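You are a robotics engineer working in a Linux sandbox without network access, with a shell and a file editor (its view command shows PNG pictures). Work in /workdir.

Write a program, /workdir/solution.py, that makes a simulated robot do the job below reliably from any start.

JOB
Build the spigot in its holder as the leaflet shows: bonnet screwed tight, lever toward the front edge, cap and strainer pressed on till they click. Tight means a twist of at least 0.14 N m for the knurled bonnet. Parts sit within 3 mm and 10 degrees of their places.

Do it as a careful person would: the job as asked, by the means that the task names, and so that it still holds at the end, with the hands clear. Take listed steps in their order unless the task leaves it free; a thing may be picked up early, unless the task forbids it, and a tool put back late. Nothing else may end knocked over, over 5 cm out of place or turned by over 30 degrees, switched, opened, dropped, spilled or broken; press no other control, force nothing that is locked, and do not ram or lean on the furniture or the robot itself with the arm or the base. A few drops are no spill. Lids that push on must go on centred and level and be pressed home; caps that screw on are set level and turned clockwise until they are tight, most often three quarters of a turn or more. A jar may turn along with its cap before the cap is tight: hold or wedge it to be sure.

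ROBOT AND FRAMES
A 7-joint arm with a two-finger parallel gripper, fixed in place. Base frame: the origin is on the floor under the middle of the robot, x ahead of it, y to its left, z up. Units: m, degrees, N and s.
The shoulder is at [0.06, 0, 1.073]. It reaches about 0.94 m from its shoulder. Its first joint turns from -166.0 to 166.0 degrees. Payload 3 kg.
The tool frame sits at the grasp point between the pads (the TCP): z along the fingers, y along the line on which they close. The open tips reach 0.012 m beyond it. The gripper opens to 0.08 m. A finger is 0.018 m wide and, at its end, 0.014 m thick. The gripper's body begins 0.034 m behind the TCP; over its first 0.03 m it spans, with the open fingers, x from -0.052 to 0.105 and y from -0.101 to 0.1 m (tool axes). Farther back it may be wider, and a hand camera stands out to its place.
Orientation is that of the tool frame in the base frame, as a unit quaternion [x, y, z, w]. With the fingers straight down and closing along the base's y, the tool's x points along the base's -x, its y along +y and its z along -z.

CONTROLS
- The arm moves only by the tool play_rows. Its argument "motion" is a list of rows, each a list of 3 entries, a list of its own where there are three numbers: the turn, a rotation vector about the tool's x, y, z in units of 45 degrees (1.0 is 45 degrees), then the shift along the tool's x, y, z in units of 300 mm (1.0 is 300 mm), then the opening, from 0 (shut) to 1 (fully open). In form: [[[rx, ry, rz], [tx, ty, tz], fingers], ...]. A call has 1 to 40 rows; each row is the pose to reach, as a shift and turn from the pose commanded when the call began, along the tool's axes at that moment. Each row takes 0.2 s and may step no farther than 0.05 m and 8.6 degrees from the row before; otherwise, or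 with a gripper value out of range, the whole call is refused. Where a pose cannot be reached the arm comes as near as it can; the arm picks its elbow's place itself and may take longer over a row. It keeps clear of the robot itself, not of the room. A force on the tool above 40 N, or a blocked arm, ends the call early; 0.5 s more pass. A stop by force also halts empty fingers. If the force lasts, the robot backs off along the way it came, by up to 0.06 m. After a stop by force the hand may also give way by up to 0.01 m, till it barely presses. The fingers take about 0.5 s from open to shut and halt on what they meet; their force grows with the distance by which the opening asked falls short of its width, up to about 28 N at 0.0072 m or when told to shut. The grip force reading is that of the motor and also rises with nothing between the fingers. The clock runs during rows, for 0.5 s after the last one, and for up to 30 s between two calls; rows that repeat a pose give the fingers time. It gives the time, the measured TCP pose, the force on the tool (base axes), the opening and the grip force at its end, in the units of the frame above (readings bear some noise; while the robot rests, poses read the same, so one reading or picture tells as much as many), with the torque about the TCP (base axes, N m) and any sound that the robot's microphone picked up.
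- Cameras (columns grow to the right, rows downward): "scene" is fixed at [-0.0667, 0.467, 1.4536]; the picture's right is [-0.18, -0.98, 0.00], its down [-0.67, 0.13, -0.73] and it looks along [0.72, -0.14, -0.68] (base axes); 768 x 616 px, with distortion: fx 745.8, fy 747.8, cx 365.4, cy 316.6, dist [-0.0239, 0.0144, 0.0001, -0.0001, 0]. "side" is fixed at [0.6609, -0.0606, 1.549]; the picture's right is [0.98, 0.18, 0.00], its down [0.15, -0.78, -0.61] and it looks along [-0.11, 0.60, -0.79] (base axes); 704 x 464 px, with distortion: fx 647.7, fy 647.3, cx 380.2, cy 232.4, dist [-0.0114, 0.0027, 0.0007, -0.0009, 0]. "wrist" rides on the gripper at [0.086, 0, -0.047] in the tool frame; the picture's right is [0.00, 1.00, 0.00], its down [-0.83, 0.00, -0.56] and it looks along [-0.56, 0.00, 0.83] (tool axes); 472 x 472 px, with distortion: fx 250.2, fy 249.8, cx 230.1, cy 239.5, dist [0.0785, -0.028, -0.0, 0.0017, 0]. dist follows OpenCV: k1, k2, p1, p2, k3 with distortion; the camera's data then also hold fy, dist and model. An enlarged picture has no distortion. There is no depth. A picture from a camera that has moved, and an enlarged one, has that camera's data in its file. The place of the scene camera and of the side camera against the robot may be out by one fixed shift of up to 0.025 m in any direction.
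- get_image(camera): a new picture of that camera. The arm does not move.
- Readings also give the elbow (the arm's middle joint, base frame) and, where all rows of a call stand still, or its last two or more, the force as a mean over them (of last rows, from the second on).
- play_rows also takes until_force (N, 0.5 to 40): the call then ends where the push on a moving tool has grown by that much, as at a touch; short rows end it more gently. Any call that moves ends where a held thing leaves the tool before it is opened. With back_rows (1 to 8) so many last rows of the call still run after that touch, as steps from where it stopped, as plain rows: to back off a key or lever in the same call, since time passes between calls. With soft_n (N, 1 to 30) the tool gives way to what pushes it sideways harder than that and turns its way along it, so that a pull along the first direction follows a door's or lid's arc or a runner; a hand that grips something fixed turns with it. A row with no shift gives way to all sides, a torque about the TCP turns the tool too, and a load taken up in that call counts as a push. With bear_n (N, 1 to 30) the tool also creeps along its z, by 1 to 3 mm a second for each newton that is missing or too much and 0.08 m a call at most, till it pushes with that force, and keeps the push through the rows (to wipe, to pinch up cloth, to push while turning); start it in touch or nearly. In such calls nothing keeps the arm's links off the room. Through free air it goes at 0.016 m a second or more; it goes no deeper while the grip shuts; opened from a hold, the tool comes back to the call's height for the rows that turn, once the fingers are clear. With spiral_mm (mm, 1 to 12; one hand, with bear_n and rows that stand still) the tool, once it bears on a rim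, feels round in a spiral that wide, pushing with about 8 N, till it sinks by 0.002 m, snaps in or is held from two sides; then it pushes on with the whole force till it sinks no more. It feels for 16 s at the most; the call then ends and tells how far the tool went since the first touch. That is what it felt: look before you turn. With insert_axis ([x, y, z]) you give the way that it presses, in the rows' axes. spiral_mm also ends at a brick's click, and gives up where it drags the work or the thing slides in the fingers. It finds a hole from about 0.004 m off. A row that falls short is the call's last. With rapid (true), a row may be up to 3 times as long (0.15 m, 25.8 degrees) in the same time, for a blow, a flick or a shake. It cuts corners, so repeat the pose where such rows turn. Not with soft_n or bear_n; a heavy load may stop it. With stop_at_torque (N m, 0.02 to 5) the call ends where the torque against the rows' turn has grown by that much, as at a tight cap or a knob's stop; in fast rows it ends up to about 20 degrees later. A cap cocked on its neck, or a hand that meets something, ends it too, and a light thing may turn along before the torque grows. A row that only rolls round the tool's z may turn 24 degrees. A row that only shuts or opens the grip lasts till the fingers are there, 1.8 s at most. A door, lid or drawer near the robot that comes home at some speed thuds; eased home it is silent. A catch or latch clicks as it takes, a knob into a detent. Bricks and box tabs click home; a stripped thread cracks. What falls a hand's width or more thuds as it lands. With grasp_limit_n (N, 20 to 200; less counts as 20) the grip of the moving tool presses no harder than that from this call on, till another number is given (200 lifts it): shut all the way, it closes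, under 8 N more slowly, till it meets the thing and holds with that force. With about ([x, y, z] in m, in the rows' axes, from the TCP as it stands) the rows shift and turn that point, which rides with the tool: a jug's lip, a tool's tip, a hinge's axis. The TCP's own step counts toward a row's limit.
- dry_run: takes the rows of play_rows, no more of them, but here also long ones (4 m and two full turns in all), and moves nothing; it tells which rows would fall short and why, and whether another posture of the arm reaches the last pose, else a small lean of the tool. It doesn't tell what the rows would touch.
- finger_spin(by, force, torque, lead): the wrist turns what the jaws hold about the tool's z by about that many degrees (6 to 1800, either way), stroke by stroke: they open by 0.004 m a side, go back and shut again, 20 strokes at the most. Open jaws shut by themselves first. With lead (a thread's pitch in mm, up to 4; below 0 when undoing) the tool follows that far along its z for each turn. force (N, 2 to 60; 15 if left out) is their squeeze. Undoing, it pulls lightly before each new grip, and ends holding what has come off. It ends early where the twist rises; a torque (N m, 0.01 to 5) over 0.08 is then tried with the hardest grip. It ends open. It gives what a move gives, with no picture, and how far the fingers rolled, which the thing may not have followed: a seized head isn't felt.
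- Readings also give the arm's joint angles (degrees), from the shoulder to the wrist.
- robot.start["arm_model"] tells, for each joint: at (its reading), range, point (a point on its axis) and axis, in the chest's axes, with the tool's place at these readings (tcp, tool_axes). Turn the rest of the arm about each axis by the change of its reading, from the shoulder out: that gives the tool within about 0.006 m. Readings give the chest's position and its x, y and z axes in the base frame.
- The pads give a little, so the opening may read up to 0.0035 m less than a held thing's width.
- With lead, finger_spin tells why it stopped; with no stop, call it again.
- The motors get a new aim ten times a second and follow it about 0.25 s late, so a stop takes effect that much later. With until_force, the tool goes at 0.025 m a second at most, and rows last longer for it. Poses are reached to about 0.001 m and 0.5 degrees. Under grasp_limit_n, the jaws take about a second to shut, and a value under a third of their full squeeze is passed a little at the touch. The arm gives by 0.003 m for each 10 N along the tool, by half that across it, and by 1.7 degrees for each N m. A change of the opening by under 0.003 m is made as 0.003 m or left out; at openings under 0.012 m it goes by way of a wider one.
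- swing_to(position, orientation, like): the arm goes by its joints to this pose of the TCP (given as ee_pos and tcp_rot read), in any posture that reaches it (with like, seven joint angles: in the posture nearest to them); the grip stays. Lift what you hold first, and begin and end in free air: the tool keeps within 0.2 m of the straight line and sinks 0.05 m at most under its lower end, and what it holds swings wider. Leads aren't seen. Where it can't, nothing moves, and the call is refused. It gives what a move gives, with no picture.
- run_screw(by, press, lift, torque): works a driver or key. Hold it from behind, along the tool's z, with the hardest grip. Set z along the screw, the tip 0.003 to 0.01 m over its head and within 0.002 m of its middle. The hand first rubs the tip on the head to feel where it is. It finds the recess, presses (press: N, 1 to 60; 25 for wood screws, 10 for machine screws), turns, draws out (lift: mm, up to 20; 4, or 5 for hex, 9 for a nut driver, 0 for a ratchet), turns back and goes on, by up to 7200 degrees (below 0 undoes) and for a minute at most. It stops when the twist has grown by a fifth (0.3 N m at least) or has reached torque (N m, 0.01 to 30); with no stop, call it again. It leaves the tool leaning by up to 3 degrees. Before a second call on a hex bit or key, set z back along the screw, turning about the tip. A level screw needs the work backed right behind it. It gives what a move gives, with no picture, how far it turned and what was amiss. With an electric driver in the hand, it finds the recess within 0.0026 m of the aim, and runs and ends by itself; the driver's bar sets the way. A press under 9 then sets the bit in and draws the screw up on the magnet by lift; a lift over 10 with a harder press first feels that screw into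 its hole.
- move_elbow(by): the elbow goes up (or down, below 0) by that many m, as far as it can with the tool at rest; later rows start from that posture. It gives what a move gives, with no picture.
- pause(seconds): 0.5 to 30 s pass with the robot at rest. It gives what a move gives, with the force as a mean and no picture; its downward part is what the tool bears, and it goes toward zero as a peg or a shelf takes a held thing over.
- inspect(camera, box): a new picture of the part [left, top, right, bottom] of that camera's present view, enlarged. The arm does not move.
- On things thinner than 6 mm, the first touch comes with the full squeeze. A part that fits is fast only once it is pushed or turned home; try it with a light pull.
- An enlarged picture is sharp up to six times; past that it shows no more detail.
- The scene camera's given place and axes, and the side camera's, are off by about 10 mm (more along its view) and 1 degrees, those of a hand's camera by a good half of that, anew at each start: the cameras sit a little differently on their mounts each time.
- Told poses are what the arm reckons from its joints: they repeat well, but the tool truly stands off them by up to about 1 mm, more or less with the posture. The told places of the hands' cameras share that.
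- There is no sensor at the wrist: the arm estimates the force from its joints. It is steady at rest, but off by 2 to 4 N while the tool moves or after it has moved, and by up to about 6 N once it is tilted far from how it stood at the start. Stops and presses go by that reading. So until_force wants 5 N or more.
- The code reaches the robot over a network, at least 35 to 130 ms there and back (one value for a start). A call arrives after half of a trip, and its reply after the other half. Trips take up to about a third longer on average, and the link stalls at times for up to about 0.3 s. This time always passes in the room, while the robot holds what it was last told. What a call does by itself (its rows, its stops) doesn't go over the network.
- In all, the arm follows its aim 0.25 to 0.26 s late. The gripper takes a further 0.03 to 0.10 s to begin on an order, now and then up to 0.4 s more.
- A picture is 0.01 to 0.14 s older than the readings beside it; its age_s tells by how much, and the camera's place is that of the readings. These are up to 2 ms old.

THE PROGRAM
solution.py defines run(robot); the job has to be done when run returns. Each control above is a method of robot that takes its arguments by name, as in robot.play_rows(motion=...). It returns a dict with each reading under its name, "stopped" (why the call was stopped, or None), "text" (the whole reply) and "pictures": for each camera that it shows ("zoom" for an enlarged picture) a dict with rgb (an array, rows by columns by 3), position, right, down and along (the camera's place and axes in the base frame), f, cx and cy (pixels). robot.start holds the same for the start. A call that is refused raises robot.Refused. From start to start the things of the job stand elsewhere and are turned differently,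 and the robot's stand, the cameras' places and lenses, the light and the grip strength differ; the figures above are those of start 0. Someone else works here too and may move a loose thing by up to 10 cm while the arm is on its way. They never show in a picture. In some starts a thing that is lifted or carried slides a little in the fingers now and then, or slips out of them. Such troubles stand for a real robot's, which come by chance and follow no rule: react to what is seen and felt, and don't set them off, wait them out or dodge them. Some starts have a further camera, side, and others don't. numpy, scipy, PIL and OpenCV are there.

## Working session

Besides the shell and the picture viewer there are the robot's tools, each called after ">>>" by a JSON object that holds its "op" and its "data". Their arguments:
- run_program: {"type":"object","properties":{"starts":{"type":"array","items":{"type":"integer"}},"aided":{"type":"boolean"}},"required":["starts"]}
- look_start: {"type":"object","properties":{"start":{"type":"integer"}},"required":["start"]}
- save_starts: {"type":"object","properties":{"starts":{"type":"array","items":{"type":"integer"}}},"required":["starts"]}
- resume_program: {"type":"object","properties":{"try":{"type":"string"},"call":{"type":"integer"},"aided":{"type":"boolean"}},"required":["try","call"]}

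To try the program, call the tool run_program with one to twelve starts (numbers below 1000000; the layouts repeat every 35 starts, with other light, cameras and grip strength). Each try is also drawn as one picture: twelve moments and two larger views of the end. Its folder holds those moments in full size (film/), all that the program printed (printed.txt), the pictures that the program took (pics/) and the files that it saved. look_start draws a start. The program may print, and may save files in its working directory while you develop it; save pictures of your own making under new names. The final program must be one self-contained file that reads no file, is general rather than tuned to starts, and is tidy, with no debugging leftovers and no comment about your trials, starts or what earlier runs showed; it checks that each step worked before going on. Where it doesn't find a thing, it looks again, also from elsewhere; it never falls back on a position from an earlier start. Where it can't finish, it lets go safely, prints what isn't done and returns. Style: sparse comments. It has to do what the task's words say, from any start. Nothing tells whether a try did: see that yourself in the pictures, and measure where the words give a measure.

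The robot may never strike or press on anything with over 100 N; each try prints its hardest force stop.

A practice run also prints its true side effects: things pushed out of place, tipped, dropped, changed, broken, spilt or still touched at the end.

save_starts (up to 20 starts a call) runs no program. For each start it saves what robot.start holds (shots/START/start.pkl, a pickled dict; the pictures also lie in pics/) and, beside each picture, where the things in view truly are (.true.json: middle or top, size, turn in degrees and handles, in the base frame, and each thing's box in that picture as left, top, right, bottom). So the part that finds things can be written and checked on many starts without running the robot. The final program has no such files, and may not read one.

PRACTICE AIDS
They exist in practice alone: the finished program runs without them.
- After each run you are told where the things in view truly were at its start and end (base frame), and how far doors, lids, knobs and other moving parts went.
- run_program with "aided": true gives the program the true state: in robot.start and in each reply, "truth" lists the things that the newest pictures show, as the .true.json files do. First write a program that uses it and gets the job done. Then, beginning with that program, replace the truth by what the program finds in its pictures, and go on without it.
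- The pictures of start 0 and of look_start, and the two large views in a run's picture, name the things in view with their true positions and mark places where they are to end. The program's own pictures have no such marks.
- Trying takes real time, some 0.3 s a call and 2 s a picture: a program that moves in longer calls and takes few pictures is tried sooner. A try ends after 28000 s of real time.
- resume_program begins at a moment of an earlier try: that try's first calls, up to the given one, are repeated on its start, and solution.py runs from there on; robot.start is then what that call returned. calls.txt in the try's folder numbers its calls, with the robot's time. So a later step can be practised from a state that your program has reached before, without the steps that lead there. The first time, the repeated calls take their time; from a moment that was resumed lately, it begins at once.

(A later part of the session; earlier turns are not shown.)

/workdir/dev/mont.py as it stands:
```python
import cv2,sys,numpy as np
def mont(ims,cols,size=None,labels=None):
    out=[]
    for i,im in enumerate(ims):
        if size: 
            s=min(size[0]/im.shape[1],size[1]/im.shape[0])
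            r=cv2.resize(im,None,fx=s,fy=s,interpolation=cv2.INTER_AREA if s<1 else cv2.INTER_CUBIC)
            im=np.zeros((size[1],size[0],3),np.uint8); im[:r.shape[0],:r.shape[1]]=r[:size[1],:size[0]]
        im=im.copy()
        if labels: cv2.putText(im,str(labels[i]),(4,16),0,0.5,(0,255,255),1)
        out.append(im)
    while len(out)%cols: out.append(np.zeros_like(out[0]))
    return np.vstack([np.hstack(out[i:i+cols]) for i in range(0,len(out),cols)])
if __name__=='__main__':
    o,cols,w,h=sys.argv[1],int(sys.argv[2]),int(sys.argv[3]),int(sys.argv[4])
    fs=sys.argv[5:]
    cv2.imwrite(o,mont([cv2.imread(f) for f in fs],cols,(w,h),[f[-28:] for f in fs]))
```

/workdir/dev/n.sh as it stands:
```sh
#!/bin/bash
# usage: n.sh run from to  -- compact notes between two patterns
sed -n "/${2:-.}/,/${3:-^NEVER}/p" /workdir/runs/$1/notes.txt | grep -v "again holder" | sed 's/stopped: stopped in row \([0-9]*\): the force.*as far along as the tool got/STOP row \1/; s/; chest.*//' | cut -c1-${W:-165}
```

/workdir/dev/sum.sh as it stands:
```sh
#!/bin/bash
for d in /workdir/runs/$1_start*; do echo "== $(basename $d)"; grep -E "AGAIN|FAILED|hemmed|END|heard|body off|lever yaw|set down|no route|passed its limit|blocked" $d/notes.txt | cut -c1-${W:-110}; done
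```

```bash
cd /workdir && cat src/i_bench.py; dev/sum.sh 040
```

```text
# ---------------------------------------------------------------- looking about

class Unfinished(Exception):
    """The job can't go on."""


    """A step went wrong and is worth another try."""


FOUND = 0.45    # the share of a thing's edges that a picture must show
COLOURS = dict(seal=(1.5, 1.1), cap=(0.1, -0.3), gasket=(-0.45, -0.25), grey=(0.15, 0.07), wood=(1.3, 0.6))


class Bench:
    """Looks the bench over and keeps track of what is where."""

    def __init__(self, robot):
        self.arm = Arm(robot)
        self.room = Room(self.arm.joints)
        self.poses = self.room.poses
        self.built, self.doubts, self.fallen, self.last_seen = [], [], set(), {}
        self.holding, self.held = None, None

    def aimed(self, point, distance, roll, tilt):
        """The tool pose whose camera looks at a point from a distance, with the last joint near roll."""
        T = turn(Z, heading(point - self.arm.joints.shoulder) - roll) @ DOWN @ turn(Y, tilt)
        camera = T @ MOUNT
        return shift(*(point - distance * camera[:3, 2] - camera[:3, 3])) @ T

    def go(self, goal):
        """Travels to a pose. False if there is no clear way or the arm doesn't get there."""
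        arm = self.arm
        load = apply(self.held, skin_of(self.holding)) if self.holding else None
        way = self.room.route(arm.aim, goal, max(arm.opening, arm.asked), load)
        if way is None: note("   no route", arm.aim, goal)
        if way is None or arm.follow(way):
            return False
        return norm(arm.tool[:3, 3] - goal[:3, 3]) < 4 and norm(rotvec(goal @ inv(arm.tool))) < 2

    def overlook(self, point, tilts=(34, 42, 50, 58, 66), rolls=(-160, -130)):
        """A wide picture of the bench round a point, from above all that stands there; None if out of reach."""
        arm = self.arm
        goals = [self.aimed(point, 405 / np.cos(np.radians(tilt - 34)), roll, tilt) for tilt in tilts for roll in rolls]
        for goal, slack in zip(goals, arm.joints.solve(goals)[0]):
            if slack > 12:
                arm.asked = 80
                if not ("leaflet" in self.poses and self.go(goal)):
                    rise = shift(z=max(TABLE + 310 - arm.aim[2, 3], 0)) @ arm.aim
                    arm.follow(arm.joints.path(arm.aim, rise, 40))
                    arm.follow(arm.joints.path(arm.aim, goal, 40))
                return arm.look(point, 2000)
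        return None

    def others(self, name):
        things = [(shape_of(other), T) for other, T in self.poses.items() if other != name]
        if self.holding not in (None, name):
            things.append((SHAPES[self.holding], self.arm.tool @ self.held))
        return things

    def sight(self, name, T, size=None):
        """A close picture of a thing, which knows what may hide parts of it."""
        shape = shape_of(name)
        middle = apply(T, shape.middle)
        view = self.arm.look(middle, size or min(2 * shape.radius + 14, 190))
        view.screens = [(finger_shape(self.arm.opening), view.tool, 0.3)]
        view.screens += [(other, P, -0.1) for other, P in self.others(name)
                         if norm(apply(P, other.middle) - middle) < other.radius + shape.radius + 40]
        note("   sight", name, view, [(shape, T)])
        return view

    def plausible(self, name, T, view, share):
        """Whether a view shows at least that share of a part's near side, and in the part's colour."""
        points = apply(T, skin_of(name))
        near = points[~hidden(points, view.eye, [(SHAPES[name], T, -0.3)])]
        seen = near[view.inside(view.project(near)) & ~hidden(near, view.eye, view.screens)]
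        tint = (mean_tints(view, seen) - self.bench)[:2]
        colour = min(COLOURS, key=lambda other: norm(tint - COLOURS[other]))
        if colour != (name if name in COLOURS else "grey"): note("   colour", name, len(seen) / len(near), tint * 10, colour)
        return len(seen) > share * len(near) and colour == (name if name in COLOURS else "grey")

    def vantage_points(self):
        """Where the holder seems to be in the fixed cameras' pictures, and then all round the robot."""
        shoulder = self.arm.joints.shoulder
        for camera, picture in self.arm.robot.start["pictures"].items():
            if camera != "wrist":
                yield from holder_spots(View(picture, told_pose(picture)), shoulder)[:2]
        for bearing in (0, 45, 90, -45, -90):
            yield apply(turn(Z, bearing), 600 * X) + (shoulder[0], shoulder[1], TABLE)

    def find_holder(self):
        for point in self.vantage_points():
            overview = self.overlook(point, (58, 66))
            for spot in holder_spots(overview, self.arm.joints.shoulder)[:2] if overview else ():
                view = self.sight("holder", shift(*spot), 190)
                guesses = [shift(*spot) @ turn(Z, yaw) for yaw in range(0, 180, 10)]
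                T, score = search(SHAPES["holder"], guesses, [view], (30, 30, 0), 3, (30, 30, 10, 1, 1, 20))
                note("holder", T, score)
                if score > 0.55:
                    self.poses["holder"] = arrow_first(view, T)
                    self.sightings, self.pads, self.leaflet_score = [(view, self.poses["holder"])], [], 0.3
                    self.learn_camera()
                    overview.pose = self.arm.camera(overview.tool)
                    self.bench = bench_tints(overview, self.poses["holder"])
                    note("bench", self.bench * 10)
                    return self.note_leaflet(overview)
        raise Unfinished("the holder was not found")

    def learn_camera(self):
        """Works out how the wrist camera sits on its mount from the open fingers and the views of the holder so far."""
        arm = self.arm
        if not self.pads:
            views = [arm.look(apply(arm.tool, (5, y, -4)), 52) for y in (-50, 50)]
            T, score = search(SHAPES["pads"], [arm.tool], views, (15, 15, 15), 1.5, (10, 10, 10, 1, 1, 1))
            self.pads = [(view, T) for view in views] * bool(score > 0.6)
        arm.eye_error, self.poses["holder"], misfit = calibrate(self.sightings, self.pads, self.poses["holder"])
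        self.room.level = self.poses["holder"][2, 3]
        note("calibration", len(self.sightings), len(self.pads), arm.eye_error, self.poses["holder"], misfit)
        return misfit

    def circle(self, point, count):
        """Takes the camera round a point, and yields at so many places."""
        for roll, tilt, distance in (-150, 5, 190), (-60, 5, 180), (40, 5, 190), (-100, 10, 220), (0, 10, 230), (-150, 25, 200), (-20, 34, 260):
            goal, self.arm.asked = self.aimed(point, distance, roll, tilt), 80
            if count and self.room.gap([goal], 80) > 15 and self.go(goal):
                count -= 1
                yield

    def circle_holder(self):
        """Close views of the holder from several sides make that exact."""
        for _ in self.circle(apply(self.poses["holder"], SHAPES["holder"].middle), 6):
            view = self.sight("holder", self.poses["holder"], 135)
            T, score = search(SHAPES["holder"], [self.poses["holder"]], [view], (6, 6, 4), 2, (10, 10, 10, 2, 2, 2), keep=2)
            if score > FOUND:
                self.sightings.append((view, T))
                if self.learn_camera() < 2.5 and len(self.sightings) > 3:
                    return
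        raise Unfinished("the wrist camera could not be matched to the holder")

    def note_leaflet(self, overview):
        T, score = find_leaflet(overview, self.poses["holder"])
        if score > self.leaflet_score:
            self.poses["leaflet"], self.leaflet_score = T, score

    def note_bottles(self, overview):
        for place in find_bottles(overview, self.poses["holder"]):
            known = [name for name, T in self.poses.items() if "bottle" in name and norm(T[:3, 3] - place) < 30]
            self.poses[known[0] if known else f"bottle {place.round()}"] = shift(*place)

    def find_rest(self, overview):
        """The rest, and whichever of its parts are still wanted and lie on it."""
        shape, centre = SHAPES["rest"], overview.on_level(overview.centre, self.room.level)
        slack, before = (10, 10, 0.3, 0, 0, 10), self.poses.get("rest")
        T = before
        if T is None or refine(shape, T, [overview], slack, (3, 1.5))[1] < FOUND:
            T = search(shape, [shift(*centre) @ turn(Z, a) for a in range(0, 180, 6)], [overview], (300, 300, 0), 5, slack)[0]
        view = self.sight("rest", T)
        view.screens = view.screens[:1]
        T, score = search(shape, [T], [view], (6, 6, 0), 2, slack)
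        note("rest", T, score)
        if score < 0.55 or norm(T[:3, 3] - self.poses["holder"][:3, 3]) > 330:
            return
        redness = tints(view)[1]
        self.poses["rest"] = T = max((T, T @ turn(Z, 180)), key=lambda P: P[:3, 0] @ before[:3, 0] if before is not None else
                                     sample(redness, view.project(apply(P, 9.5 * RING + (0, 56, 17.2)))).mean())
        for name, places in ON_REST.items():
            if name not in self.built and (name not in self.poses or before is None or abs(T - before).max() > 3):
                view = self.sight(name, T @ places[0], 85)
                P, score = search(SHAPES[name], [T @ P for P in places], [view], (15, 15, 0), 1.5, (5, 5, 0.7, 3, 3, 3))
                note(name, "on rest", inv(T) @ P, score, view, [(SHAPES[name], P)])
                if score > FOUND and self.plausible(name, P, view, 0.4):
                    self.poses[name] = P

    def fits(self, view, spot, names, extent):
        """For each way in which one of the named parts can lie, its best fit round a spot: (score, name, pose)."""
        foot = shift(spot[0], spot[1], self.room.level)
        for name in names:
            shape = SHAPES[name]
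            for T in RESTING[name][:None if name in self.fallen else 1]:
                T = shift(*-apply(T, shape.middle) * (1, 1, 0)) @ T
                round_from_above = abs(T[2, 2]) > 0.9 and name not in ("body", "lever")
                yaws = range(0, PARTS[name].period or 1, 15) if round_from_above else range(0, 360, 10)
                T, score = search(shape, [foot @ turn(Z, a) @ T for a in yaws], [view], (extent, extent, 0), 2, (10, 10, 0.7, 1, 1, 15))
                if score > 0.35 and self.room.clearance(apply(T, skin_of(name)), ignore=("bench",)) > -3 and self.plausible(name, T, view, 0.5):
                    yield score, name, T

    def identify(self, spot, names):
        """Takes a close picture of a spot, and a second of what shows there, and notes which of the named parts it is."""
        for extent in (36, 16):
            view = self.sight("body", shift(spot[0], spot[1], self.room.level - 10), 150)
            score, name, T = max(self.fits(view, spot, names, extent), key=lambda fit: fit[0], default=(0, None, None))
            note("spot", inv(self.poses["holder"]) @ shift(*spot), name, score, view, [(SHAPES[name], T)] if name else [])
            if not name:
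                return
            spot = apply(T, SHAPES[name].middle)
            if score > 0.72:
                break
        if score > FOUND:
            self.poses[name] = T

    def survey(self, near=None):
        """Looks the bench over till every part is found: first round near, if that is given, or else on both sides."""
        points = apply(self.poses["holder"], [(140, -50, 0), (-200, -10, 0), (0, -140, 0), (0, 90, 0), (220, 40, 0)])
        stations = [(point, (-160, -130)) for point in points] + [(point, (-20, -60)) for point in points[:3]]
        if near is not None:
            stations.insert(0, (np.r_[near[:2], self.room.level], (-160, -130)))
        for k, (point, rolls) in enumerate(stations):
            overview, tried = self.overlook(point, rolls=rolls), []
            if not overview:
                continue
            self.note_leaflet(overview)
            self.note_bottles(overview)
            if any(name not in self.poses for name in ON_REST):
                self.find_rest(overview)
            while (missing := [name for name in PARTS if name not in self.poses]) and len(tried) < 9 + k:
                known = self.others(None) + [(finger_shape(80), overview.tool)]
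                spots = [spot for spot in part_spots(overview, self.poses["holder"], known, 0.012 if k == 0 else 0.004)
                         if all(norm(spot - other) > 22 for other in tried)]
                if not spots:
                    break
                tried.append(spots[0])
                self.identify(spots[0], missing)
            if not missing and (near is not None or k > 0):
                return
            if k > 1:
                self.fallen.update(missing)
        note("survey failed", missing)
== 040_start0
c190 AGAIN the seal is not on its base
c287 FAILED Traceback (most recent call last):
c288 END cpu 77 real 343
== 040_start1
c157 AGAIN the seal has left the fingers
c181 FAILED Traceback (most recent call last):
c182 END cpu 79 real 296
== 040_start2
c273 lever yaw 91.80 core 91.69 [('core', [0.385, 0.456, 0.811], 92.0, 0), ('seal', [0.385, 0.456, 0.811], -24
c288 lever yaw 0.75 core -0.34 [('core', [0.386, 0.455, 0.811], 1.0, 0), ('seal', [0.386, 0.455, 0.811], -115.
c324    heard snap in play_rows
c331 AGAIN the gasket is not where it was
c339 AGAIN the gasket is not where it was
c351 AGAIN the gasket is not where it was
c359 AGAIN the gasket is not where it was
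c371 AGAIN the gasket is not where it was
c383 AGAIN the gasket is not where it was
c455    heard snap in play_rows
c500 body off [-2.84 -0.74 0.23 | 0.2 0.2 0.8]
c513 body off [-0.89 -0.17 -0.00 | 0.0 -0.0 0.2]
c514 END cpu 115 real 736
== 040_start4
c33 hemmed in seal
c43 seal set down at [-20.0 -145.0 2.3 | z 0.001 -0.000 1.000 yaw -25.1] 5
c215 AGAIN the bonnet is not where it was
c278 lever yaw -88.54 core -89.15 [('core', [0.772, 0.085, 0.811], -134.0, 0), ('seal', [0.772, 0.085, 0.811],
c294 lever yaw 0.84 core 0.12 [('core', [0.772, 0.084, 0.811], -44.0, 0), ('seal', [0.772, 0.084, 0.811], 163.
c329    heard snap in play_rows
c336 AGAIN the gasket is not where it was
c352    stopped: stopped in row 8: the force on the tool passed its limit at 40 N (the readings are from after
c356    stopped: stopped in row 8: the force on the tool passed its limit at 40 N (the readings are from after
c359 gasket set down at [-160.0 -145.0 15.9 | z 0.997 0.083 -0.001 yaw -85.3] 0
c361 gasket set down at [-160.0 -145.0 15.9 | z 0.996 0.085 -0.001 yaw -85.3] 0
c366 AGAIN the gasket would not go in
c376    stopped: stopped in row 20: the force on the tool passed its limit at 40 N (the readings are from afte
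c377 gasket set down at [-160.0 -145.0 15.9 | z 0.994 0.109 -0.001 yaw -83.9] 0
c383 AGAIN the gasket would not go in
c393    stopped: stopped in row 20: the force on the tool passed its limit at 40 N (the readings are from afte
c396 gasket set down at [-160.0 -145.0 15.9 | z 0.997 0.078 -0.001 yaw -85.7] 0
c398 gasket set down at [-160.0 -145.0 15.9 | z 0.997 0.078 -0.001 yaw -85.6] 0
c404 AGAIN the gasket would not go in
c489 AGAIN the strainer is not on its base
c498 AGAIN the strainer is not where it was
c504 AGAIN the strainer is not where it was
c510 AGAIN the strainer is not where it was
c516 AGAIN the strainer is not where it was
c522 AGAIN the strainer is not where it was
c528 AGAIN the strainer is not where it was
c534 AGAIN the strainer is not where it was
c534 FAILED Traceback (most recent call last):
c535 END cpu 131 real 841
```

```bash
cd /workdir && dev/n.sh 040_start0 "DONE core" "AGAIN" | head -60; echo ------; dev/n.sh 040_start1 "DONE core" "FAILED" | head -70; cat dev/sv.py
```

```text
c150 DONE core
c150 seal plan lean 1 roll -59 G [0.0 -0.0 7.0 | z -0.000 0.000 -1.000 yaw -60.0] 25.70
c152 seal lies [715.9 388.4 755.1 | z 0.012 -0.012 1.000 yaw -30.6] 0.72 change [-0.55 0.45 0.34 | 0.1 -0.0 -0.3] #70
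c152 seal plan lean 1 roll -59 G [0.0 -0.0 7.0 | z -0.000 0.000 -1.000 yaw -60.0] 25.70
c155 seal lies [715.9 388.4 755.1 | z 0.012 -0.011 1.000 yaw -30.6] 0.72 change [-0.03 0.00 0.03 | 0.0 -0.0 -0.0] #71
c157    stopped: stopped in row 2: the held thing left the tool; the commanded pose is now the measured one [0.4, -1.5, 0.0]
c159 in hand [0.1 -0.2 7.3 | z -0.006 0.014 -1.000 yaw -180.0] 0.61 change [0.2, -0.3, 0.1] [0.8, 0.6, 0.0] open 24.80 27.00 #72
c159 seal deliver lean 1 roll -39 drop 22.0
c161 in hand [1.0 -0.3 6.7 | z -0.023 0.015 -1.000 yaw -180.0] 0.69 change [0.9, -0.2, -0.6] [0.0, 1.0, -0.0] open 24.80 26.40 #73
c163    again body [-0.01 0.07 0.00 | -0.0 0.0 -0.0] 0.72 #75
c164    again core [0.10 0.01 -0.00 | -0.1 -0.1 -0.3] 0.69 #76
c166 in hand [1.9 -0.5 6.1 | z -0.039 0.013 -0.999 yaw 180.0] 0.76 change [0.9, -0.1, -0.6] [-0.1, 0.9, -0.0] open 24.80 25.90 #77
c168    STOP row 8 [1.9, -2.6, 0.7]
c169 in hand [1.5 -0.4 6.3 | z -0.083 0.011 -0.996 yaw 180.0] 0.66 change [-0.3, 0.0, 0.2] [-0.1, 2.5, 0.0] open 24.80 26.30 #78
c169 seal inserted [0.19 -0.33 25.70 | 0.2 2.6 0.1] [1.9, -2.6, 0.7] False
c173    again body [0.05 -0.11 -0.01 | -0.0 -0.0 0.1] 0.71 #80
c174    again core [0.19 0.09 0.01 | 0.1 0.2 -0.5] 0.69 #81
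c175 seal on base [0.1 -0.2 -1.0 | z -0.022 0.010 1.000 yaw 35.6] 0.31 #82
c178    again body [-0.19 -0.07 -0.01 | 0.0 0.0 -0.1] 0.69 #84
c179    again core [0.30 -0.02 -0.00 | 0.1 0.0 0.1] 0.61 #85
c180 seal on base [-0.0 0.2 20.6 | z 0.022 -0.004 1.000 yaw 35.6] 0.32 #86
c183    again body [0.19 0.08 -0.00 | 0.0 -0.0 0.0] 0.72 #88
c184    again core [-0.36 -0.02 -0.00 | -0.0 0.1 -0.3] 0.66 #89
c185 seal on base [-0.4 0.2 -4.2 | z -0.009 -0.019 1.000 yaw 35.8] 0.42 #90
c188    again body [0.04 0.00 -0.00 | 0.0 0.0 -0.1] 0.75 #92
c189    again core [0.01 0.07 -0.00 | -0.2 -0.0 0.3] 0.62 #93
c190 seal on base [-0.0 -0.1 -0.6 | z -0.000 0.013 1.000 yaw 35.6] 0.34 #94
c190 AGAIN the seal is not on its base
------
c144 DONE core
c144 seal plan lean 20 roll -159 G [-0.8 -0.8 9.4 | z 0.242 0.242 -0.940 yaw 45.0] 25.70
c147 seal lies [565.67 663.29 755.30 | -0.6 -0.1 -11.8] 0.89 change [0.66 -1.31 0.87 | 0.1 0.1 -0.2] #65
c147 seal plan lean 20 roll -159 G [-0.8 -0.8 9.4 | z 0.242 0.242 -0.940 yaw 45.0] 25.70
c150 seal lies [565.78 663.21 755.45 | -0.5 -0.1 -11.7] 0.85 change [0.12 -0.05 0.16 | 0.2 0.0 0.1] #66
c154 in hand [0.2 -0.1 23.8 | z 0.151 0.023 -0.988 yaw -180.0] 0.33 change [2.9, -0.2, 14.7] [1.2, 11.4, 0.3] open 25.20 0.00 #67
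c154 seal deliver lean 8 roll -34 drop 22.0
c157 in hand [16.6 -8.2 32.2 | z -0.399 0.017 -0.917 yaw -179.9] 0.17 change [16.4, -8.1, 8.4] [-0.3, 32.3, 0.1] open 25.20 0.00 #68
c157 AGAIN the seal has left the fingers
c160    again body [-0.07 -0.08 -0.00 | -0.0 0.0 0.1] 0.70 #70
c161    again core [-0.03 -0.06 0.00 | -0.0 0.1 -0.7] 0.69 #71
c162 seal on base [0.16 -0.07 -3.38 | -1.4 -1.1 0.0] 0.42 #72
c165    again body [-0.06 0.08 -0.00 | -0.0 0.0 0.0] 0.63 #74
c166    again core [-0.08 0.08 0.00 | -0.0 -0.0 -0.1] 0.68 #75
c167 seal on base [-0.25 -0.04 0.16 | 1.0 -0.0 0.0] 0.37 #76
c170 rest [555.58 609.17 739.67 | 0.0 0.0 -11.8] 0.73
c171 seal on rest [0.12 56.13 14.79 | -0.1 0.5 -0.0] 0.84 #79
c171 seal plan lean 20 roll -44 G [0.7 -2.7 14.1 | z -0.089 0.330 -0.940 yaw -75.0] 25.70
c174 seal lies [565.83 666.53 754.79 | -0.2 0.4 -11.6] 0.53 change [-1.80 2.12 0.33 | -0.1 -0.1 0.2] #80
c174 seal plan lean 20 roll -44 G [0.7 -2.7 14.1 | z -0.089 0.330 -0.940 yaw -75.0] 25.70
c177 seal lies [566.04 665.50 755.50 | -0.2 0.2 -11.4] 0.65 change [0.41 -0.97 0.70 | -0.0 -0.2 0.1] #81
c181 in hand [0.3 1.6 14.3 | z -0.604 0.029 -0.797 yaw 180.0] 0.86 change [-1.9, 1.5, 0.5] [1.3, 16.9, -0.7] open 24.90 0.10 #82
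c181 FAILED Traceback (most recent call last):
# usage: sv.py cols size run sel [run sel ...]
import sys,pickle,cv2,numpy as np,glob
sys.path.insert(0,'/workdir/dev')
from mont import mont
ims=[];lab=[]; cols,sz=int(sys.argv[1]),int(sys.argv[2]); args=sys.argv[3:]
for run,sel in zip(args[::2],args[1::2]):
    L=pickle.load(open(f'/workdir/runs/{run}/log.pkl','rb'))['views']; idx=[]
    for t in sel.split(','):
        if ':' in t: a,b=t.split(':'); idx+=list(range(len(L)))[slice(int(a) if a else None,int(b) if b else None)]
        elif t: idx.append(int(t)%len(L))
    for i in idx:
        im=cv2.imdecode(L[i]['png'],1)[:,:,::-1].copy()
        for at,ok in L[i].get('marks',[]):
            for a,o in zip(at,ok): cv2.circle(im,tuple(int(round(x*8)) for x in a),10,(0,255,0) if o else (255,0,255),-1,cv2.LINE_AA,3)
        ims.append(im); lab.append(f'{run.split("start")[-1]} #{i}')
cv2.imwrite('/workdir/v/m1.png',mont(ims,cols,(sz,sz),lab))
```

```bash
cd /workdir && python3 dev/sv.py 4 400 040_start0 72,77,78,82,86,90,94 040_start1 66,67,80,81,82
```

```text
(no output)
```

View /workdir/v/m1.png

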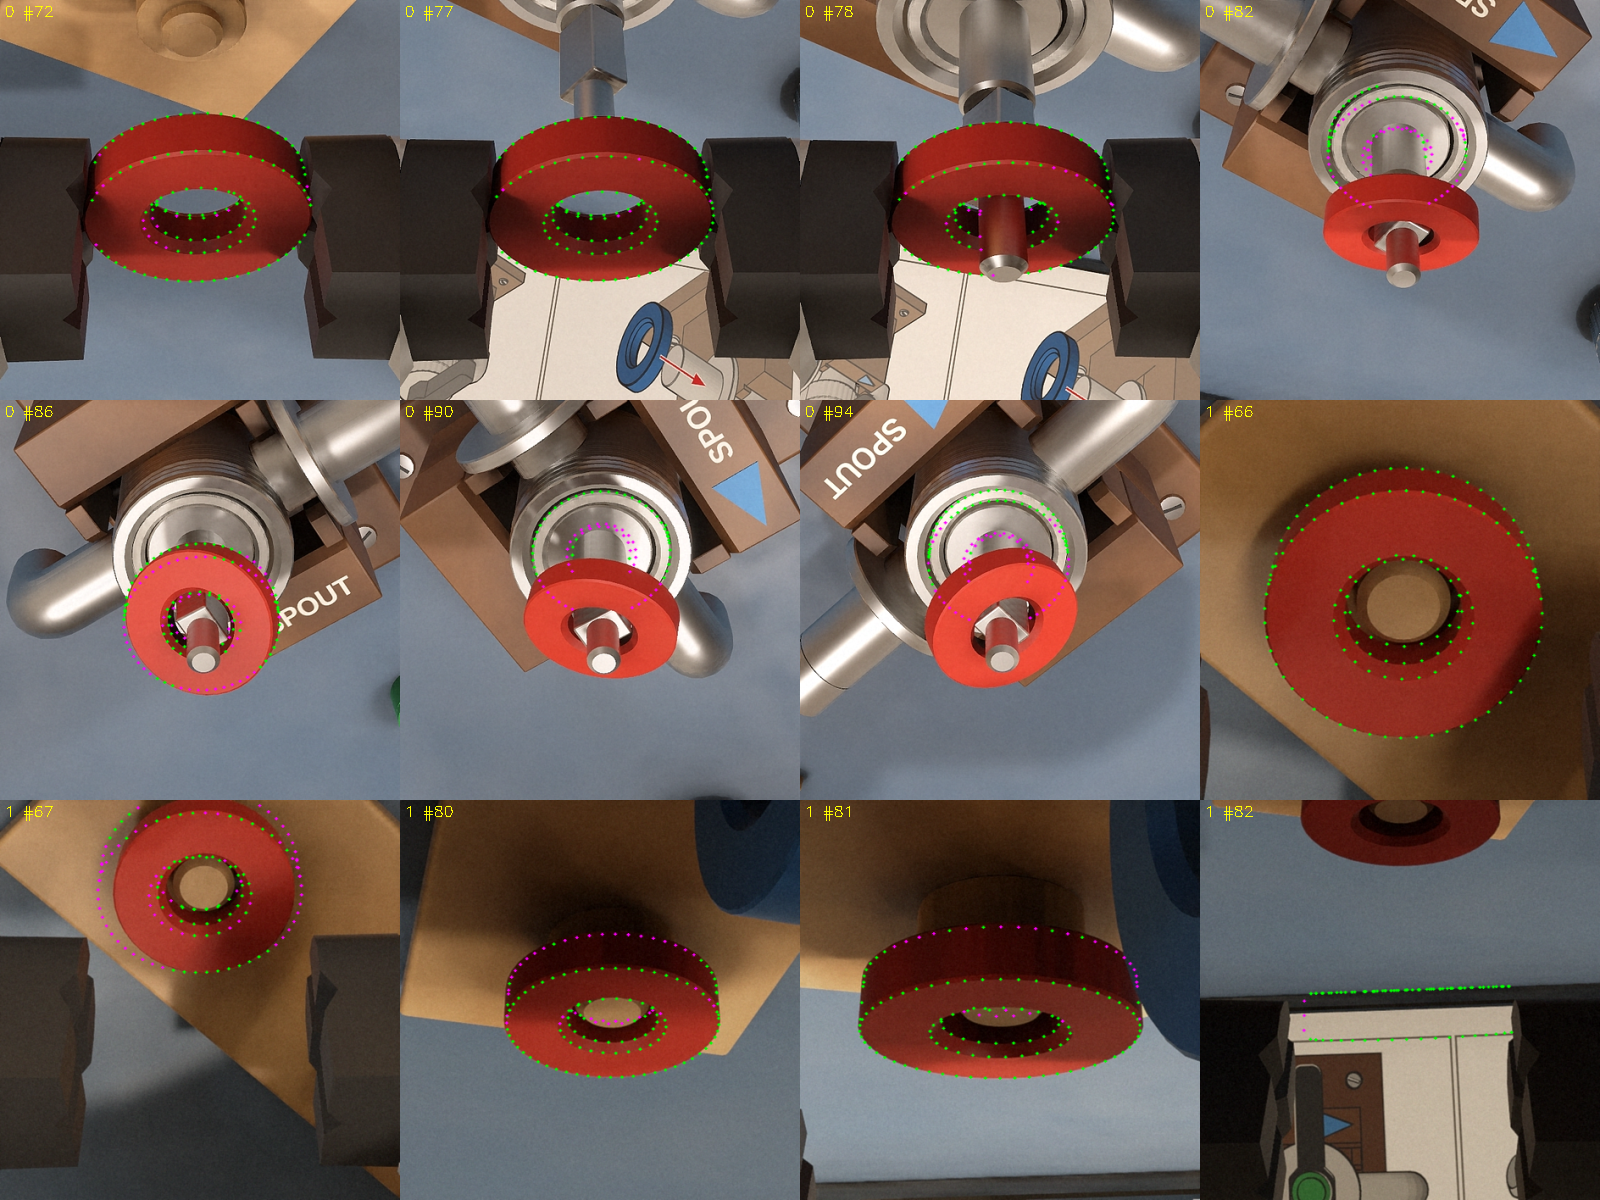

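```bash
cd /workdir && dev/n.sh 040_start2 "DONE cap" "DONE gasket" | head -50; echo ------; dev/n.sh 040_start4 "DONE cap" "c404" | head -80
```

```text
c329 DONE cap
c329 gasket plan lean 0 roll -7 G [-9.0 18.6 0.0 | z 1.000 -0.000 -0.000 yaw -90.0] 6.10
c331 gasket lies [532.8 485.9 760.5 | z 0.791 -0.612 0.005 yaw -37.6] 0.70 change [-0.13 1.63 0.11 | 0.8 -0.1 -0.0] #150
c331    colour gasket 1.00 [-1.3, 0.2] grey
c331 AGAIN the gasket is not where it was
c335 rest [531.7 483.8 739.4 | z 0.000 0.000 1.000 yaw -37.2] 0.82
c336 gasket on rest [-0.2 0.7 21.0 | z 1.000 -0.000 -0.006 yaw 180.0] 0.91 #153
c336 gasket plan lean 0 roll -7 G [-9.0 18.6 0.0 | z 1.000 -0.000 -0.000 yaw -90.0] 6.10
c339 gasket lies [530.7 483.0 760.7 | z 0.792 -0.611 0.002 yaw -38.6] 0.73 change [-0.36 -1.96 -0.18 | 0.4 -0.5 -0.0] #154
c339    colour gasket 1.00 [-1.4, -0.0] grey
c339 AGAIN the gasket is not where it was
c343 rest [531.7 483.9 739.3 | z 0.000 0.000 1.000 yaw -37.1] 0.81
c344 gasket on rest [-0.2 0.7 21.0 | z 1.000 0.000 -0.008 yaw 180.0] 0.93 #157
c344 gasket plan lean 0 roll -7 G [-9.0 18.6 0.0 | z 1.000 -0.000 -0.000 yaw -90.0] 6.10
c347 gasket lies [532.1 484.7 761.0 | z 0.794 -0.608 -0.001 yaw 143.6] 0.90 change [-0.64 0.18 0.07 | 0.3 -0.4 0.0] #158
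c347 gasket plan lean 0 roll -7 G [-9.0 18.6 0.0 | z 1.000 -0.000 -0.000 yaw -90.0] 6.10
c350 gasket lies [530.6 483.2 761.1 | z 0.790 -0.613 -0.008 yaw 142.3] 0.68 change [-0.18 -2.16 -0.27 | 0.4 0.4 0.0] #159
c350    colour gasket 1.00 [1.5, 1.7] grey
c351 AGAIN the gasket is not where it was
c355 rest [531.7 483.9 739.3 | z 0.000 0.000 1.000 yaw -37.1] 0.83
c356 gasket on rest [-0.2 0.7 21.0 | z 1.000 -0.001 -0.008 yaw 180.0] 0.92 #162
c356 gasket plan lean 0 roll -7 G [-9.0 18.6 0.0 | z 1.000 -0.000 -0.000 yaw -90.0] 6.10
c359 gasket lies [532.0 484.7 761.0 | z 0.792 -0.610 0.000 yaw -45.8] 0.85 change [-0.66 0.12 -0.05 | 0.4 -0.5 0.0] #163
c359    colour gasket 1.00 [-1.3, -0.2] grey
c359 AGAIN the gasket is not where it was
c363 rest [531.7 484.2 739.2 | z 0.000 0.000 1.000 yaw -37.1] 0.81
c364 gasket on rest [-0.2 0.6 21.0 | z 1.000 -0.001 -0.007 yaw 180.0] 0.93 #166
c364 gasket plan lean 0 roll -7 G [-9.0 18.6 0.0 | z 1.000 -0.000 -0.000 yaw -90.0] 6.10
c367 gasket lies [532.0 484.7 761.0 | z 0.794 -0.608 -0.000 yaw 141.6] 0.91 change [-0.78 0.02 0.09 | 0.3 -0.4 0.0] #167
c367 gasket plan lean 0 roll -7 G [-9.0 18.6 0.0 | z 1.000 -0.000 -0.000 yaw -90.0] 6.10
c370 gasket lies [532.1 484.7 761.1 | z 0.796 -0.606 -0.002 yaw 142.8] 0.74 change [-0.11 0.00 0.13 | -0.1 0.1 -0.0] #168
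c370    colour gasket 1.00 [0.2, 0.8] grey
c371 AGAIN the gasket is not where it was
c375 rest [531.8 484.1 739.2 | z 0.000 0.000 1.000 yaw -37.2] 0.83
c376 gasket on rest [-0.2 0.7 21.0 | z 1.000 -0.000 -0.008 yaw -180.0] 0.93 #171
c376 gasket plan lean 0 roll -7 G [-9.0 18.6 0.0 | z 1.000 -0.000 -0.000 yaw -90.0] 6.10
c379 gasket lies [532.1 484.9 760.9 | z 0.794 -0.608 -0.000 yaw 148.6] 0.89 change [-0.70 0.20 -0.01 | 0.2 -0.4 -0.0] #172
c379 gasket plan lean 0 roll -7 G [-9.0 18.6 0.0 | z 1.000 -0.000 -0.000 yaw -90.0] 6.10
c382 gasket lies [532.8 485.6 761.3 | z 0.797 -0.604 -0.001 yaw 144.5] 0.74 change [-0.38 0.97 0.13 | -0.3 0.1 -0.0] #173
c382    colour gasket 1.00 [-0.1, 0.7] grey
c383 AGAIN the gasket is not where it was
c387 rest [531.7 483.9 739.1 | z 0.000 0.000 1.000 yaw -37.1] 0.83
c388 gasket on rest [-0.2 0.7 21.0 | z 1.000 -0.001 -0.007 yaw 180.0] 0.92 #176
c388 gasket plan lean 0 roll -7 G [-9.0 18.6 0.0 | z 1.000 -0.000 -0.000 yaw -90.0] 6.10
c391 gasket lies [532.2 484.7 760.9 | z 0.794 -0.608 0.000 yaw -41.2] 0.88 change [-0.75 0.21 0.05 | 0.3 -0.4 -0.0] #177
c391 gasket plan lean 0 roll -7 G [-9.0 18.6 0.0 | z 1.000 -0.000 -0.000 yaw -90.0] 6.10
c394 gasket lies [532.5 485.1 760.6 | z 0.790 -0.613 0.007 yaw -38.1] 0.72 change [0.27 0.45 0.04 | 0.4 -0.4 -0.0] #178
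c398 in hand [19.8 -0.1 7.7 | z -0.003 -1.000 -0.001 yaw -63.1] 0.69 change [0.6, -0.0, -1.4] [-0.1, 0.0, -0.5] open 5.40 40.60 #179
c398 gasket deliver lean 20 roll -33 drop 20.0
c400 in hand [20.6 -0.0 6.9 | z -0.003 -1.000 -0.006 yaw -89.3] 0.72 change [0.7, 0.1, -0.8] [0.3, -0.0, -0.0] open 5.40 41.40 #180
------
c334 DONE cap
c334 gasket plan lean 30 roll -40 G [-17.1 11.6 0.0 | z 0.866 0.500 -0.000 yaw -60.0] 6.10
c336 gasket lies [888.6 8.3 760.7 | z 0.629 -0.776 -0.036 yaw 128.3] 0.63 change [-0.01 -6.23 -0.66 | -1.8 0.2 -0.0] #147
c336    colour gasket 0.89 [6.3, 3.2] grey
c336 AGAIN the gasket is not where it was
c339 rest [896.4 13.1 739.6 | z 0.000 0.000 1.000 yaw -53.6] 0.79
c340 gasket on rest [-0.2 2.4 20.9 | z 1.000 -0.000 -0.002 yaw 180.0] 0.76 #150
c340 gasket plan lean 30 roll -39 G [-17.1 11.6 0.0 | z 0.866 0.500 -0.000 yaw -60.0] 6.10
c342 gasket lies [897.7 14.5 760.7 | z 0.600 -0.800 -0.008 yaw 126.9] 0.68 change [-0.14 -0.50 -0.18 | -0.5 0.3 -0.0] #151
c342 gasket plan lean 30 roll -40 G [-17.1 11.6 0.0 | z 0.866 0.500 -0.000 yaw -60.0] 6.10
c345 gasket lies [897.6 14.4 761.0 | z 0.595 -0.804 -0.003 yaw 127.0] 0.76 change [-0.30 -0.11 0.08 | 0.3 -0.3 0.0] #152
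c349 in hand [17.9 0.0 8.9 | z 0.007 -1.000 -0.004 yaw -0.0] 0.83 change [0.1, 0.0, -0.2] [-0.2, -0.0, 0.3] open 5.60 23.60 #153
c349 gasket deliver lean 5 roll -39 drop 20.0
c351 in hand [18.2 0.0 8.7 | z 0.006 -1.000 -0.003 yaw 0.1] 0.81 change [0.3, 0.0, -0.2] [-0.1, -0.0, -0.0] open 5.60 23.80 #154
c351 gasket deliver lean 5 roll -39 drop 20.0
c352    stopped: stopped in row 8: the force on the tool passed its limit at 40 N (the readings are from after the stop); the commanded pose is now the measured one 
c353 in hand [18.1 0.0 8.3 | z 0.005 -1.000 -0.003 yaw 0.0] 0.84 change [-0.1, -0.0, -0.4] [0.0, -0.0, -0.0] open 5.60 23.30 #155
c353 gasket deliver lean 5 roll -39 drop 20.0
c355 in hand [18.2 0.0 8.7 | z 0.006 -1.000 -0.003 yaw 0.1] 0.81 change [0.1, -0.0, 0.4] [-0.0, 0.0, 0.0] open 5.60 24.10 #156
c355 gasket deliver lean 5 roll -39 drop 20.0
c356    stopped: stopped in row 8: the force on the tool passed its limit at 40 N (the readings are from after the stop); the commanded pose is now the measured one 
c357 in hand [18.2 0.0 8.6 | z 0.005 -1.000 -0.002 yaw 0.1] 0.81 change [0.0, 0.0, -0.1] [-0.0, 0.0, -0.0] open 5.60 23.90 #157
c357 gasket deliver lean 5 roll -39 drop 20.0
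c359 in hand [18.3 0.0 8.6 | z 0.005 -1.000 -0.002 yaw 0.1] 0.82 change [0.0, 0.0, -0.0] [-0.0, 0.0, -0.0] open 5.60 24.50 #158
c359 gasket set down at [-160.0 -145.0 15.9 | z 0.997 0.083 -0.001 yaw -85.3] 0
c361 in hand [18.1 0.1 8.4 | z 0.004 -1.000 -0.001 yaw 0.1] 0.84 change [-0.2, 0.0, -0.2] [-0.1, -0.0, -0.1] open 5.60 23.60 #159
c361 gasket set down at [-160.0 -145.0 15.9 | z 0.996 0.085 -0.001 yaw -85.3] 0
c363 in hand [18.1 0.0 8.5 | z 0.004 -1.000 -0.001 yaw 0.1] 0.82 change [0.0, -0.0, 0.1] [0.0, 0.0, 0.0] open 5.60 23.70 #160
c366 AGAIN the gasket would not go in
c366 gasket plan lean 1 roll -37 G [-17.1 11.6 0.0 | z 0.866 0.500 -0.000 yaw -60.0] 6.10
c368 gasket lies [556.3 95.5 755.3 | z 0.769 -0.639 -0.011 yaw -130.8] 0.87 change [-0.16 -0.07 -0.01 | -0.9 0.7 -0.0] #161
c368 gasket plan lean 1 roll -38 G [-17.1 11.6 0.0 | z 0.866 0.500 -0.000 yaw -60.0] 6.10
c371 gasket lies [556.6 95.5 754.9 | z 0.765 -0.645 -0.000 yaw -130.2] 0.84 change [0.24 0.37 0.19 | 0.6 -0.3 0.0] #162
c375 in hand [18.0 0.6 9.0 | z 0.001 -1.000 0.012 yaw 1.3] 0.68 change [-0.8, -0.3, 0.3] [-1.1, -0.0, -0.1] open 5.60 23.90 #163
c375 gasket deliver lean 5 roll -38 drop 20.0
c376    stopped: stopped in row 20: the force on the tool passed its limit at 40 N (the readings are from after the stop); the commanded pose is now the measured one
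c377 in hand [16.6 0.5 10.9 | z -0.021 -1.000 0.015 yaw 0.3] 0.67 change [-1.4, -0.1, 1.8] [-0.1, -0.1, -1.3] open 5.60 23.70 #164
c377 gasket set down at [-160.0 -145.0 15.9 | z 0.994 0.109 -0.001 yaw -83.9] 0
c379 in hand [16.1 0.6 11.4 | z -0.025 -0.999 0.021 yaw 0.7] 0.76 change [-0.5, 0.1, 0.6] [-0.3, 0.1, -0.2] open 5.60 24.10 #165
c383 AGAIN the gasket would not go in
c383 gasket plan lean 0 roll -39 G [-17.1 11.6 0.0 | z 0.866 0.500 -0.000 yaw -60.0] 6.10
c385 gasket lies [554.4 91.5 756.5 | z 0.760 -0.650 0.014 yaw -129.2] 0.68 change [3.06 -4.13 0.81 | 1.8 0.2 -0.0] #166
c385 gasket plan lean 1 roll -37 G [-17.1 11.6 0.0 | z 0.866 0.500 -0.000 yaw -60.0] 6.10
c388 gasket lies [555.4 92.9 756.0 | z 0.760 -0.650 0.000 yaw -130.5] 0.83 change [-0.44 1.71 -0.18 | -0.4 0.7 0.0] #167
c392 in hand [18.0 0.2 8.5 | z 0.002 -1.000 -0.003 yaw -0.2] 0.78 change [-0.3, -0.2, -0.2] [0.7, 0.0, -0.1] open 5.60 24.30 #168
c392 gasket deliver lean 5 roll -39 drop 20.0
c393    stopped: stopped in row 20: the force on the tool passed its limit at 40 N (the readings are from after the stop); the commanded pose is now the measured one
c394 in hand [18.0 0.1 8.9 | z 0.009 -1.000 -0.006 yaw -0.0] 0.80 change [0.0, -0.1, 0.3] [0.2, 0.0, 0.4] open 5.60 24.10 #169
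c394 gasket deliver lean 5 roll -39 drop 20.0
c396 in hand [17.5 0.1 8.8 | z 0.011 -1.000 -0.006 yaw -0.0] 0.85 change [-0.5, -0.0, -0.1] [0.0, 0.0, 0.1] open 5.60 23.60 #170
c396 gasket set down at [-160.0 -145.0 15.9 | z 0.997 0.078 -0.001 yaw -85.7] 0
c398 in hand [17.7 0.1 8.7 | z 0.010 -1.000 -0.004 yaw 0.1] 0.85 change [0.2, -0.0, -0.1] [-0.1, -0.0, -0.0] open 5.60 23.80 #171
c398 gasket set down at [-160.0 -145.0 15.9 | z 0.997 0.078 -0.001 yaw -85.6] 0
c400 in hand [17.6 0.1 8.7 | z 0.010 -1.000 -0.005 yaw 0.1] 0.81 change [-0.0, -0.0, 0.0] [0.1, 0.0, 0.0] open 5.60 23.70 #172
c404 AGAIN the gasket would not go in
```

```bash
cd /workdir && python3 dev/sv.py 4 400 040_start2 150,158,159,163,168,178 040_start4 147,154,155,157,164,169; dev/n.sh 040_start4 "c404" "FAILED" | grep -v "  push" | head -70
```

```text
c404 AGAIN the gasket would not go in
c404 gasket plan lean 1 roll -37 G [-17.1 11.6 0.0 | z 0.866 0.500 -0.000 yaw -60.0] 6.10
c406 gasket lies [553.4 90.4 756.0 | z 0.766 -0.643 -0.008 yaw -130.8] 0.88 change [3.22 -6.28 -0.31 | -1.1 1.0 0.0] #173
c406 gasket plan lean 1 roll -39 G [-17.1 11.6 0.0 | z 0.866 0.500 -0.000 yaw -60.0] 6.10
c409 gasket lies [553.6 90.5 755.7 | z 0.763 -0.646 0.000 yaw -130.2] 0.85 change [0.13 0.35 0.12 | 0.5 -0.3 0.0] #174
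c413 in hand [19.0 -0.1 9.1 | z -0.002 -1.000 0.005 yaw 0.4] 0.82 change [0.5, -0.2, 0.4] [-0.8, 0.0, -0.5] open 5.60 23.60 #175
c413 gasket deliver lean 5 roll -38 drop 20.0
c415 in hand [19.1 -0.0 9.3 | z -0.003 -1.000 0.006 yaw 0.4] 0.83 change [0.1, 0.0, 0.1] [-0.0, -0.0, -0.1] open 5.60 24.50 #176
c417    again body [-1.10 0.15 0.00 | 0.0 0.0 -0.7] 0.26 #178
c419 in hand [19.0 -0.0 9.4 | z -0.003 -1.000 0.006 yaw 0.4] 0.83 change [-0.0, 0.0, 0.1] [-0.0, -0.0, -0.0] open 5.60 23.80 #179
c420    shank [-0.3, 2.0, 1.1] 0.63 #180
c423 in hand [18.6 -0.0 9.0 | z -0.003 -1.000 0.003 yaw 0.1] 0.83 change [-0.5, -0.0, -0.3] [0.2, -0.0, -0.0] open 5.60 23.60 #181
c423 gasket inserted [0.21 0.60 20.13 | -0.1 -0.2 0.1] [0.5, -0.1, -1.6] False
c428    again body [-2.70 0.18 0.00 | -0.0 -0.0 0.1] 0.49 #183
c429 gasket on base [-0.0 0.0 22.4 | z 0.009 0.003 1.000 yaw -35.0] 0.52 #184
c429 gasket press lean 25 roll 40
c432    again body [0.24 -0.12 0.00 | 0.0 0.0 -0.1] 0.44 #186
c451    again body [-0.21 0.06 0.00 | -0.0 0.0 0.5] 0.52 #188
c452 gasket on base [-0.0 0.1 0.0 | z -0.011 -0.018 1.000 yaw -35.0] 0.67 #189
c452 gasket felt -0.75 seen 0.01
c452    truth [('body', [0.769, 0.086, 0.792], -45.0, 0), ('gasket', [0.79, 0.065, 0.792], 47.0, 90)]
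c452 DONE gasket
c452 strainer plan lean 2 roll -128 G [-6.8 0.0 13.0 | z 1.000 -0.000 -0.000 yaw -0.0] 23.00
c455 strainer lies [841.9 -7.4 757.9 | z 0.575 -0.816 -0.051 yaw 125.4] 0.47 change [-0.24 -0.50 -0.82 | 1.1 0.8 0.0] #190
c455 strainer plan lean 3 roll -127 G [-6.8 0.0 13.0 | z 1.000 -0.000 -0.000 yaw -0.0] 23.00
c458 strainer lies [841.9 -7.2 758.0 | z 0.588 -0.806 -0.063 yaw 125.8] 0.60 change [-0.06 0.08 -0.17 | -0.9 0.7 -0.0] #191
c462 in hand [-12.8 0.1 6.7 | z 1.000 -0.011 -0.000 yaw 80.3] 0.59 change [0.3, -0.2, 0.4] [0.0, 0.9, 0.3] open 22.10 23.60 #192
c462 strainer deliver lean 5 roll -131 drop 8.0
c464 in hand [-12.7 0.0 6.7 | z 1.000 -0.010 -0.004 yaw 33.5] 0.61 change [0.1, -0.1, -0.0] [0.0, 0.2, 0.1] open 22.10 24.10 #193
c466    again body [-1.08 0.18 0.00 | 0.0 -0.0 -0.1] 0.58 #195
c468 in hand [-12.7 0.0 6.7 | z 1.000 -0.010 -0.002 yaw 46.0] 0.63 change [-0.1, 0.0, 0.0] [-0.0, -0.1, -0.0] open 22.10 23.50 #196
c469    shank [-0.2, 0.1, 0.6] 0.50 #197
c472 in hand [-12.7 0.0 6.6 | z 1.000 -0.009 -0.003 yaw 45.6] 0.66 change [0.0, -0.0, -0.0] [-0.0, 0.0, 0.0] open 22.10 24.00 #198
c472 strainer inserted [0.19 -0.02 7.47 | -0.2 -0.2 0.2] [-0.6, -0.5, -0.1] False
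c476    again body [0.49 -0.10 0.00 | -0.0 -0.0 0.2] 0.51 #200
c477 strainer on base [0.07 -0.04 7.40 | 0.2 -0.6 -4.8] 0.03 #201
c480    again body [0.11 0.06 0.00 | 0.0 -0.0 -0.1] 0.71 #203
c481 strainer on base [-0.01 0.01 1.99 | 0.0 -0.2 -4.8] 0.03 #204
c484    again body [0.08 -0.03 0.00 | -0.0 0.0 0.2] 0.71 #206
c485 strainer on base [0.00 0.03 -0.03 | 0.3 -0.2 -4.8] 0.05 #207
c488    again body [0.41 0.04 0.00 | 0.0 -0.0 -0.3] 0.56 #209
c489 strainer on base [0.16 -0.14 12.22 | -0.4 -0.3 -4.8] 0.05 #210
c489 AGAIN the strainer is not on its base
c493 rest [896.5 13.4 739.5 | z 0.000 0.000 1.000 yaw -53.6] 0.88
c494 strainer on rest [23.7 -55.3 17.7 | z -1.000 -0.001 -0.021 yaw -0.1] 0.57 #213
c496 strainer plan lean 21 roll -124 G [-7.8 0.0 15.8 | z 0.940 0.000 -0.342 yaw 180.0] 23.00
c498 strainer lies [867.9 -41.7 756.5 | z -0.565 0.824 0.026 yaw 123.3] 0.15 change [0.71 0.39 -3.66 | 2.0 -2.7 -0.0] #215
c498 AGAIN the strainer is not where it was
c501 rest [896.2 13.4 739.4 | z 0.000 0.000 1.000 yaw -53.6] 0.84
c502 strainer on rest [24.2 -54.5 17.2 | z -1.000 -0.003 0.016 yaw -179.6] 0.56 #218
c502 strainer plan lean 19 roll -124 G [-7.8 0.0 15.8 | z 0.940 0.000 -0.342 yaw 180.0] 23.00
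c504 strainer lies [866.5 -42.4 755.7 | z -0.598 0.798 0.073 yaw 126.9] 0.15 change [0.83 2.58 -3.10 | -0.3 -3.3 0.0] #219
c504 AGAIN the strainer is not where it was
c507 rest [896.4 13.2 739.3 | z 0.000 0.000 1.000 yaw -53.6] 0.86
c508 strainer on rest [24.2 -54.6 17.2 | z -1.000 -0.000 0.015 yaw -179.9] 0.56 #222
c508 strainer plan lean 19 roll -124 G [-7.8 0.0 15.8 | z 0.940 0.000 -0.342 yaw 180.0] 23.00
c510 strainer lies [865.1 -44.2 755.9 | z -0.595 0.802 0.064 yaw 126.6] 0.16 change [0.56 4.67 -3.43 | -0.2 -2.8 0.0] #223
c510 AGAIN the strainer is not where it was
c513 rest [896.3 13.5 739.2 | z 0.000 0.000 1.000 yaw -53.7] 0.86
c514 strainer on rest [24.2 -57.9 17.2 | z -1.000 -0.001 0.015 yaw -179.9] 0.57 #226
c514 strainer plan lean 19 roll -125 G [-7.8 0.0 15.8 | z 0.940 0.000 -0.342 yaw 180.0] 23.00
c516 strainer lies [858.6 -47.4 756.2 | z -0.618 0.786 0.026 yaw 128.2] 0.15 change [0.10 8.52 -2.43 | -1.8 -0.6 0.0] #227
c516 AGAIN the strainer is not where it was
c519 rest [896.4 13.2 739.1 | z 0.000 0.000 1.000 yaw -53.7] 0.87
c520 strainer on rest [24.2 -54.9 17.2 | z -1.000 -0.002 0.012 yaw -179.7] 0.58 #230
c520 strainer plan lean 19 roll -124 G [-7.8 0.0 15.8 | z 0.940 0.000 -0.342 yaw 180.0] 23.00
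c522 strainer lies [866.7 -39.0 756.2 | z -0.592 0.806 0.019 yaw 126.4] 0.15 change [0.15 -0.06 -0.20 | 0.2 -0.4 -0.0] #231
c522 AGAIN the strainer is not where it was
c525 rest [896.3 13.3 739.1 | z 0.000 0.000 1.000 yaw -53.6] 0.88
c526 strainer on rest [24.1 -54.6 17.3 | z -1.000 -0.001 0.008 yaw -179.7] 0.57 #234
```

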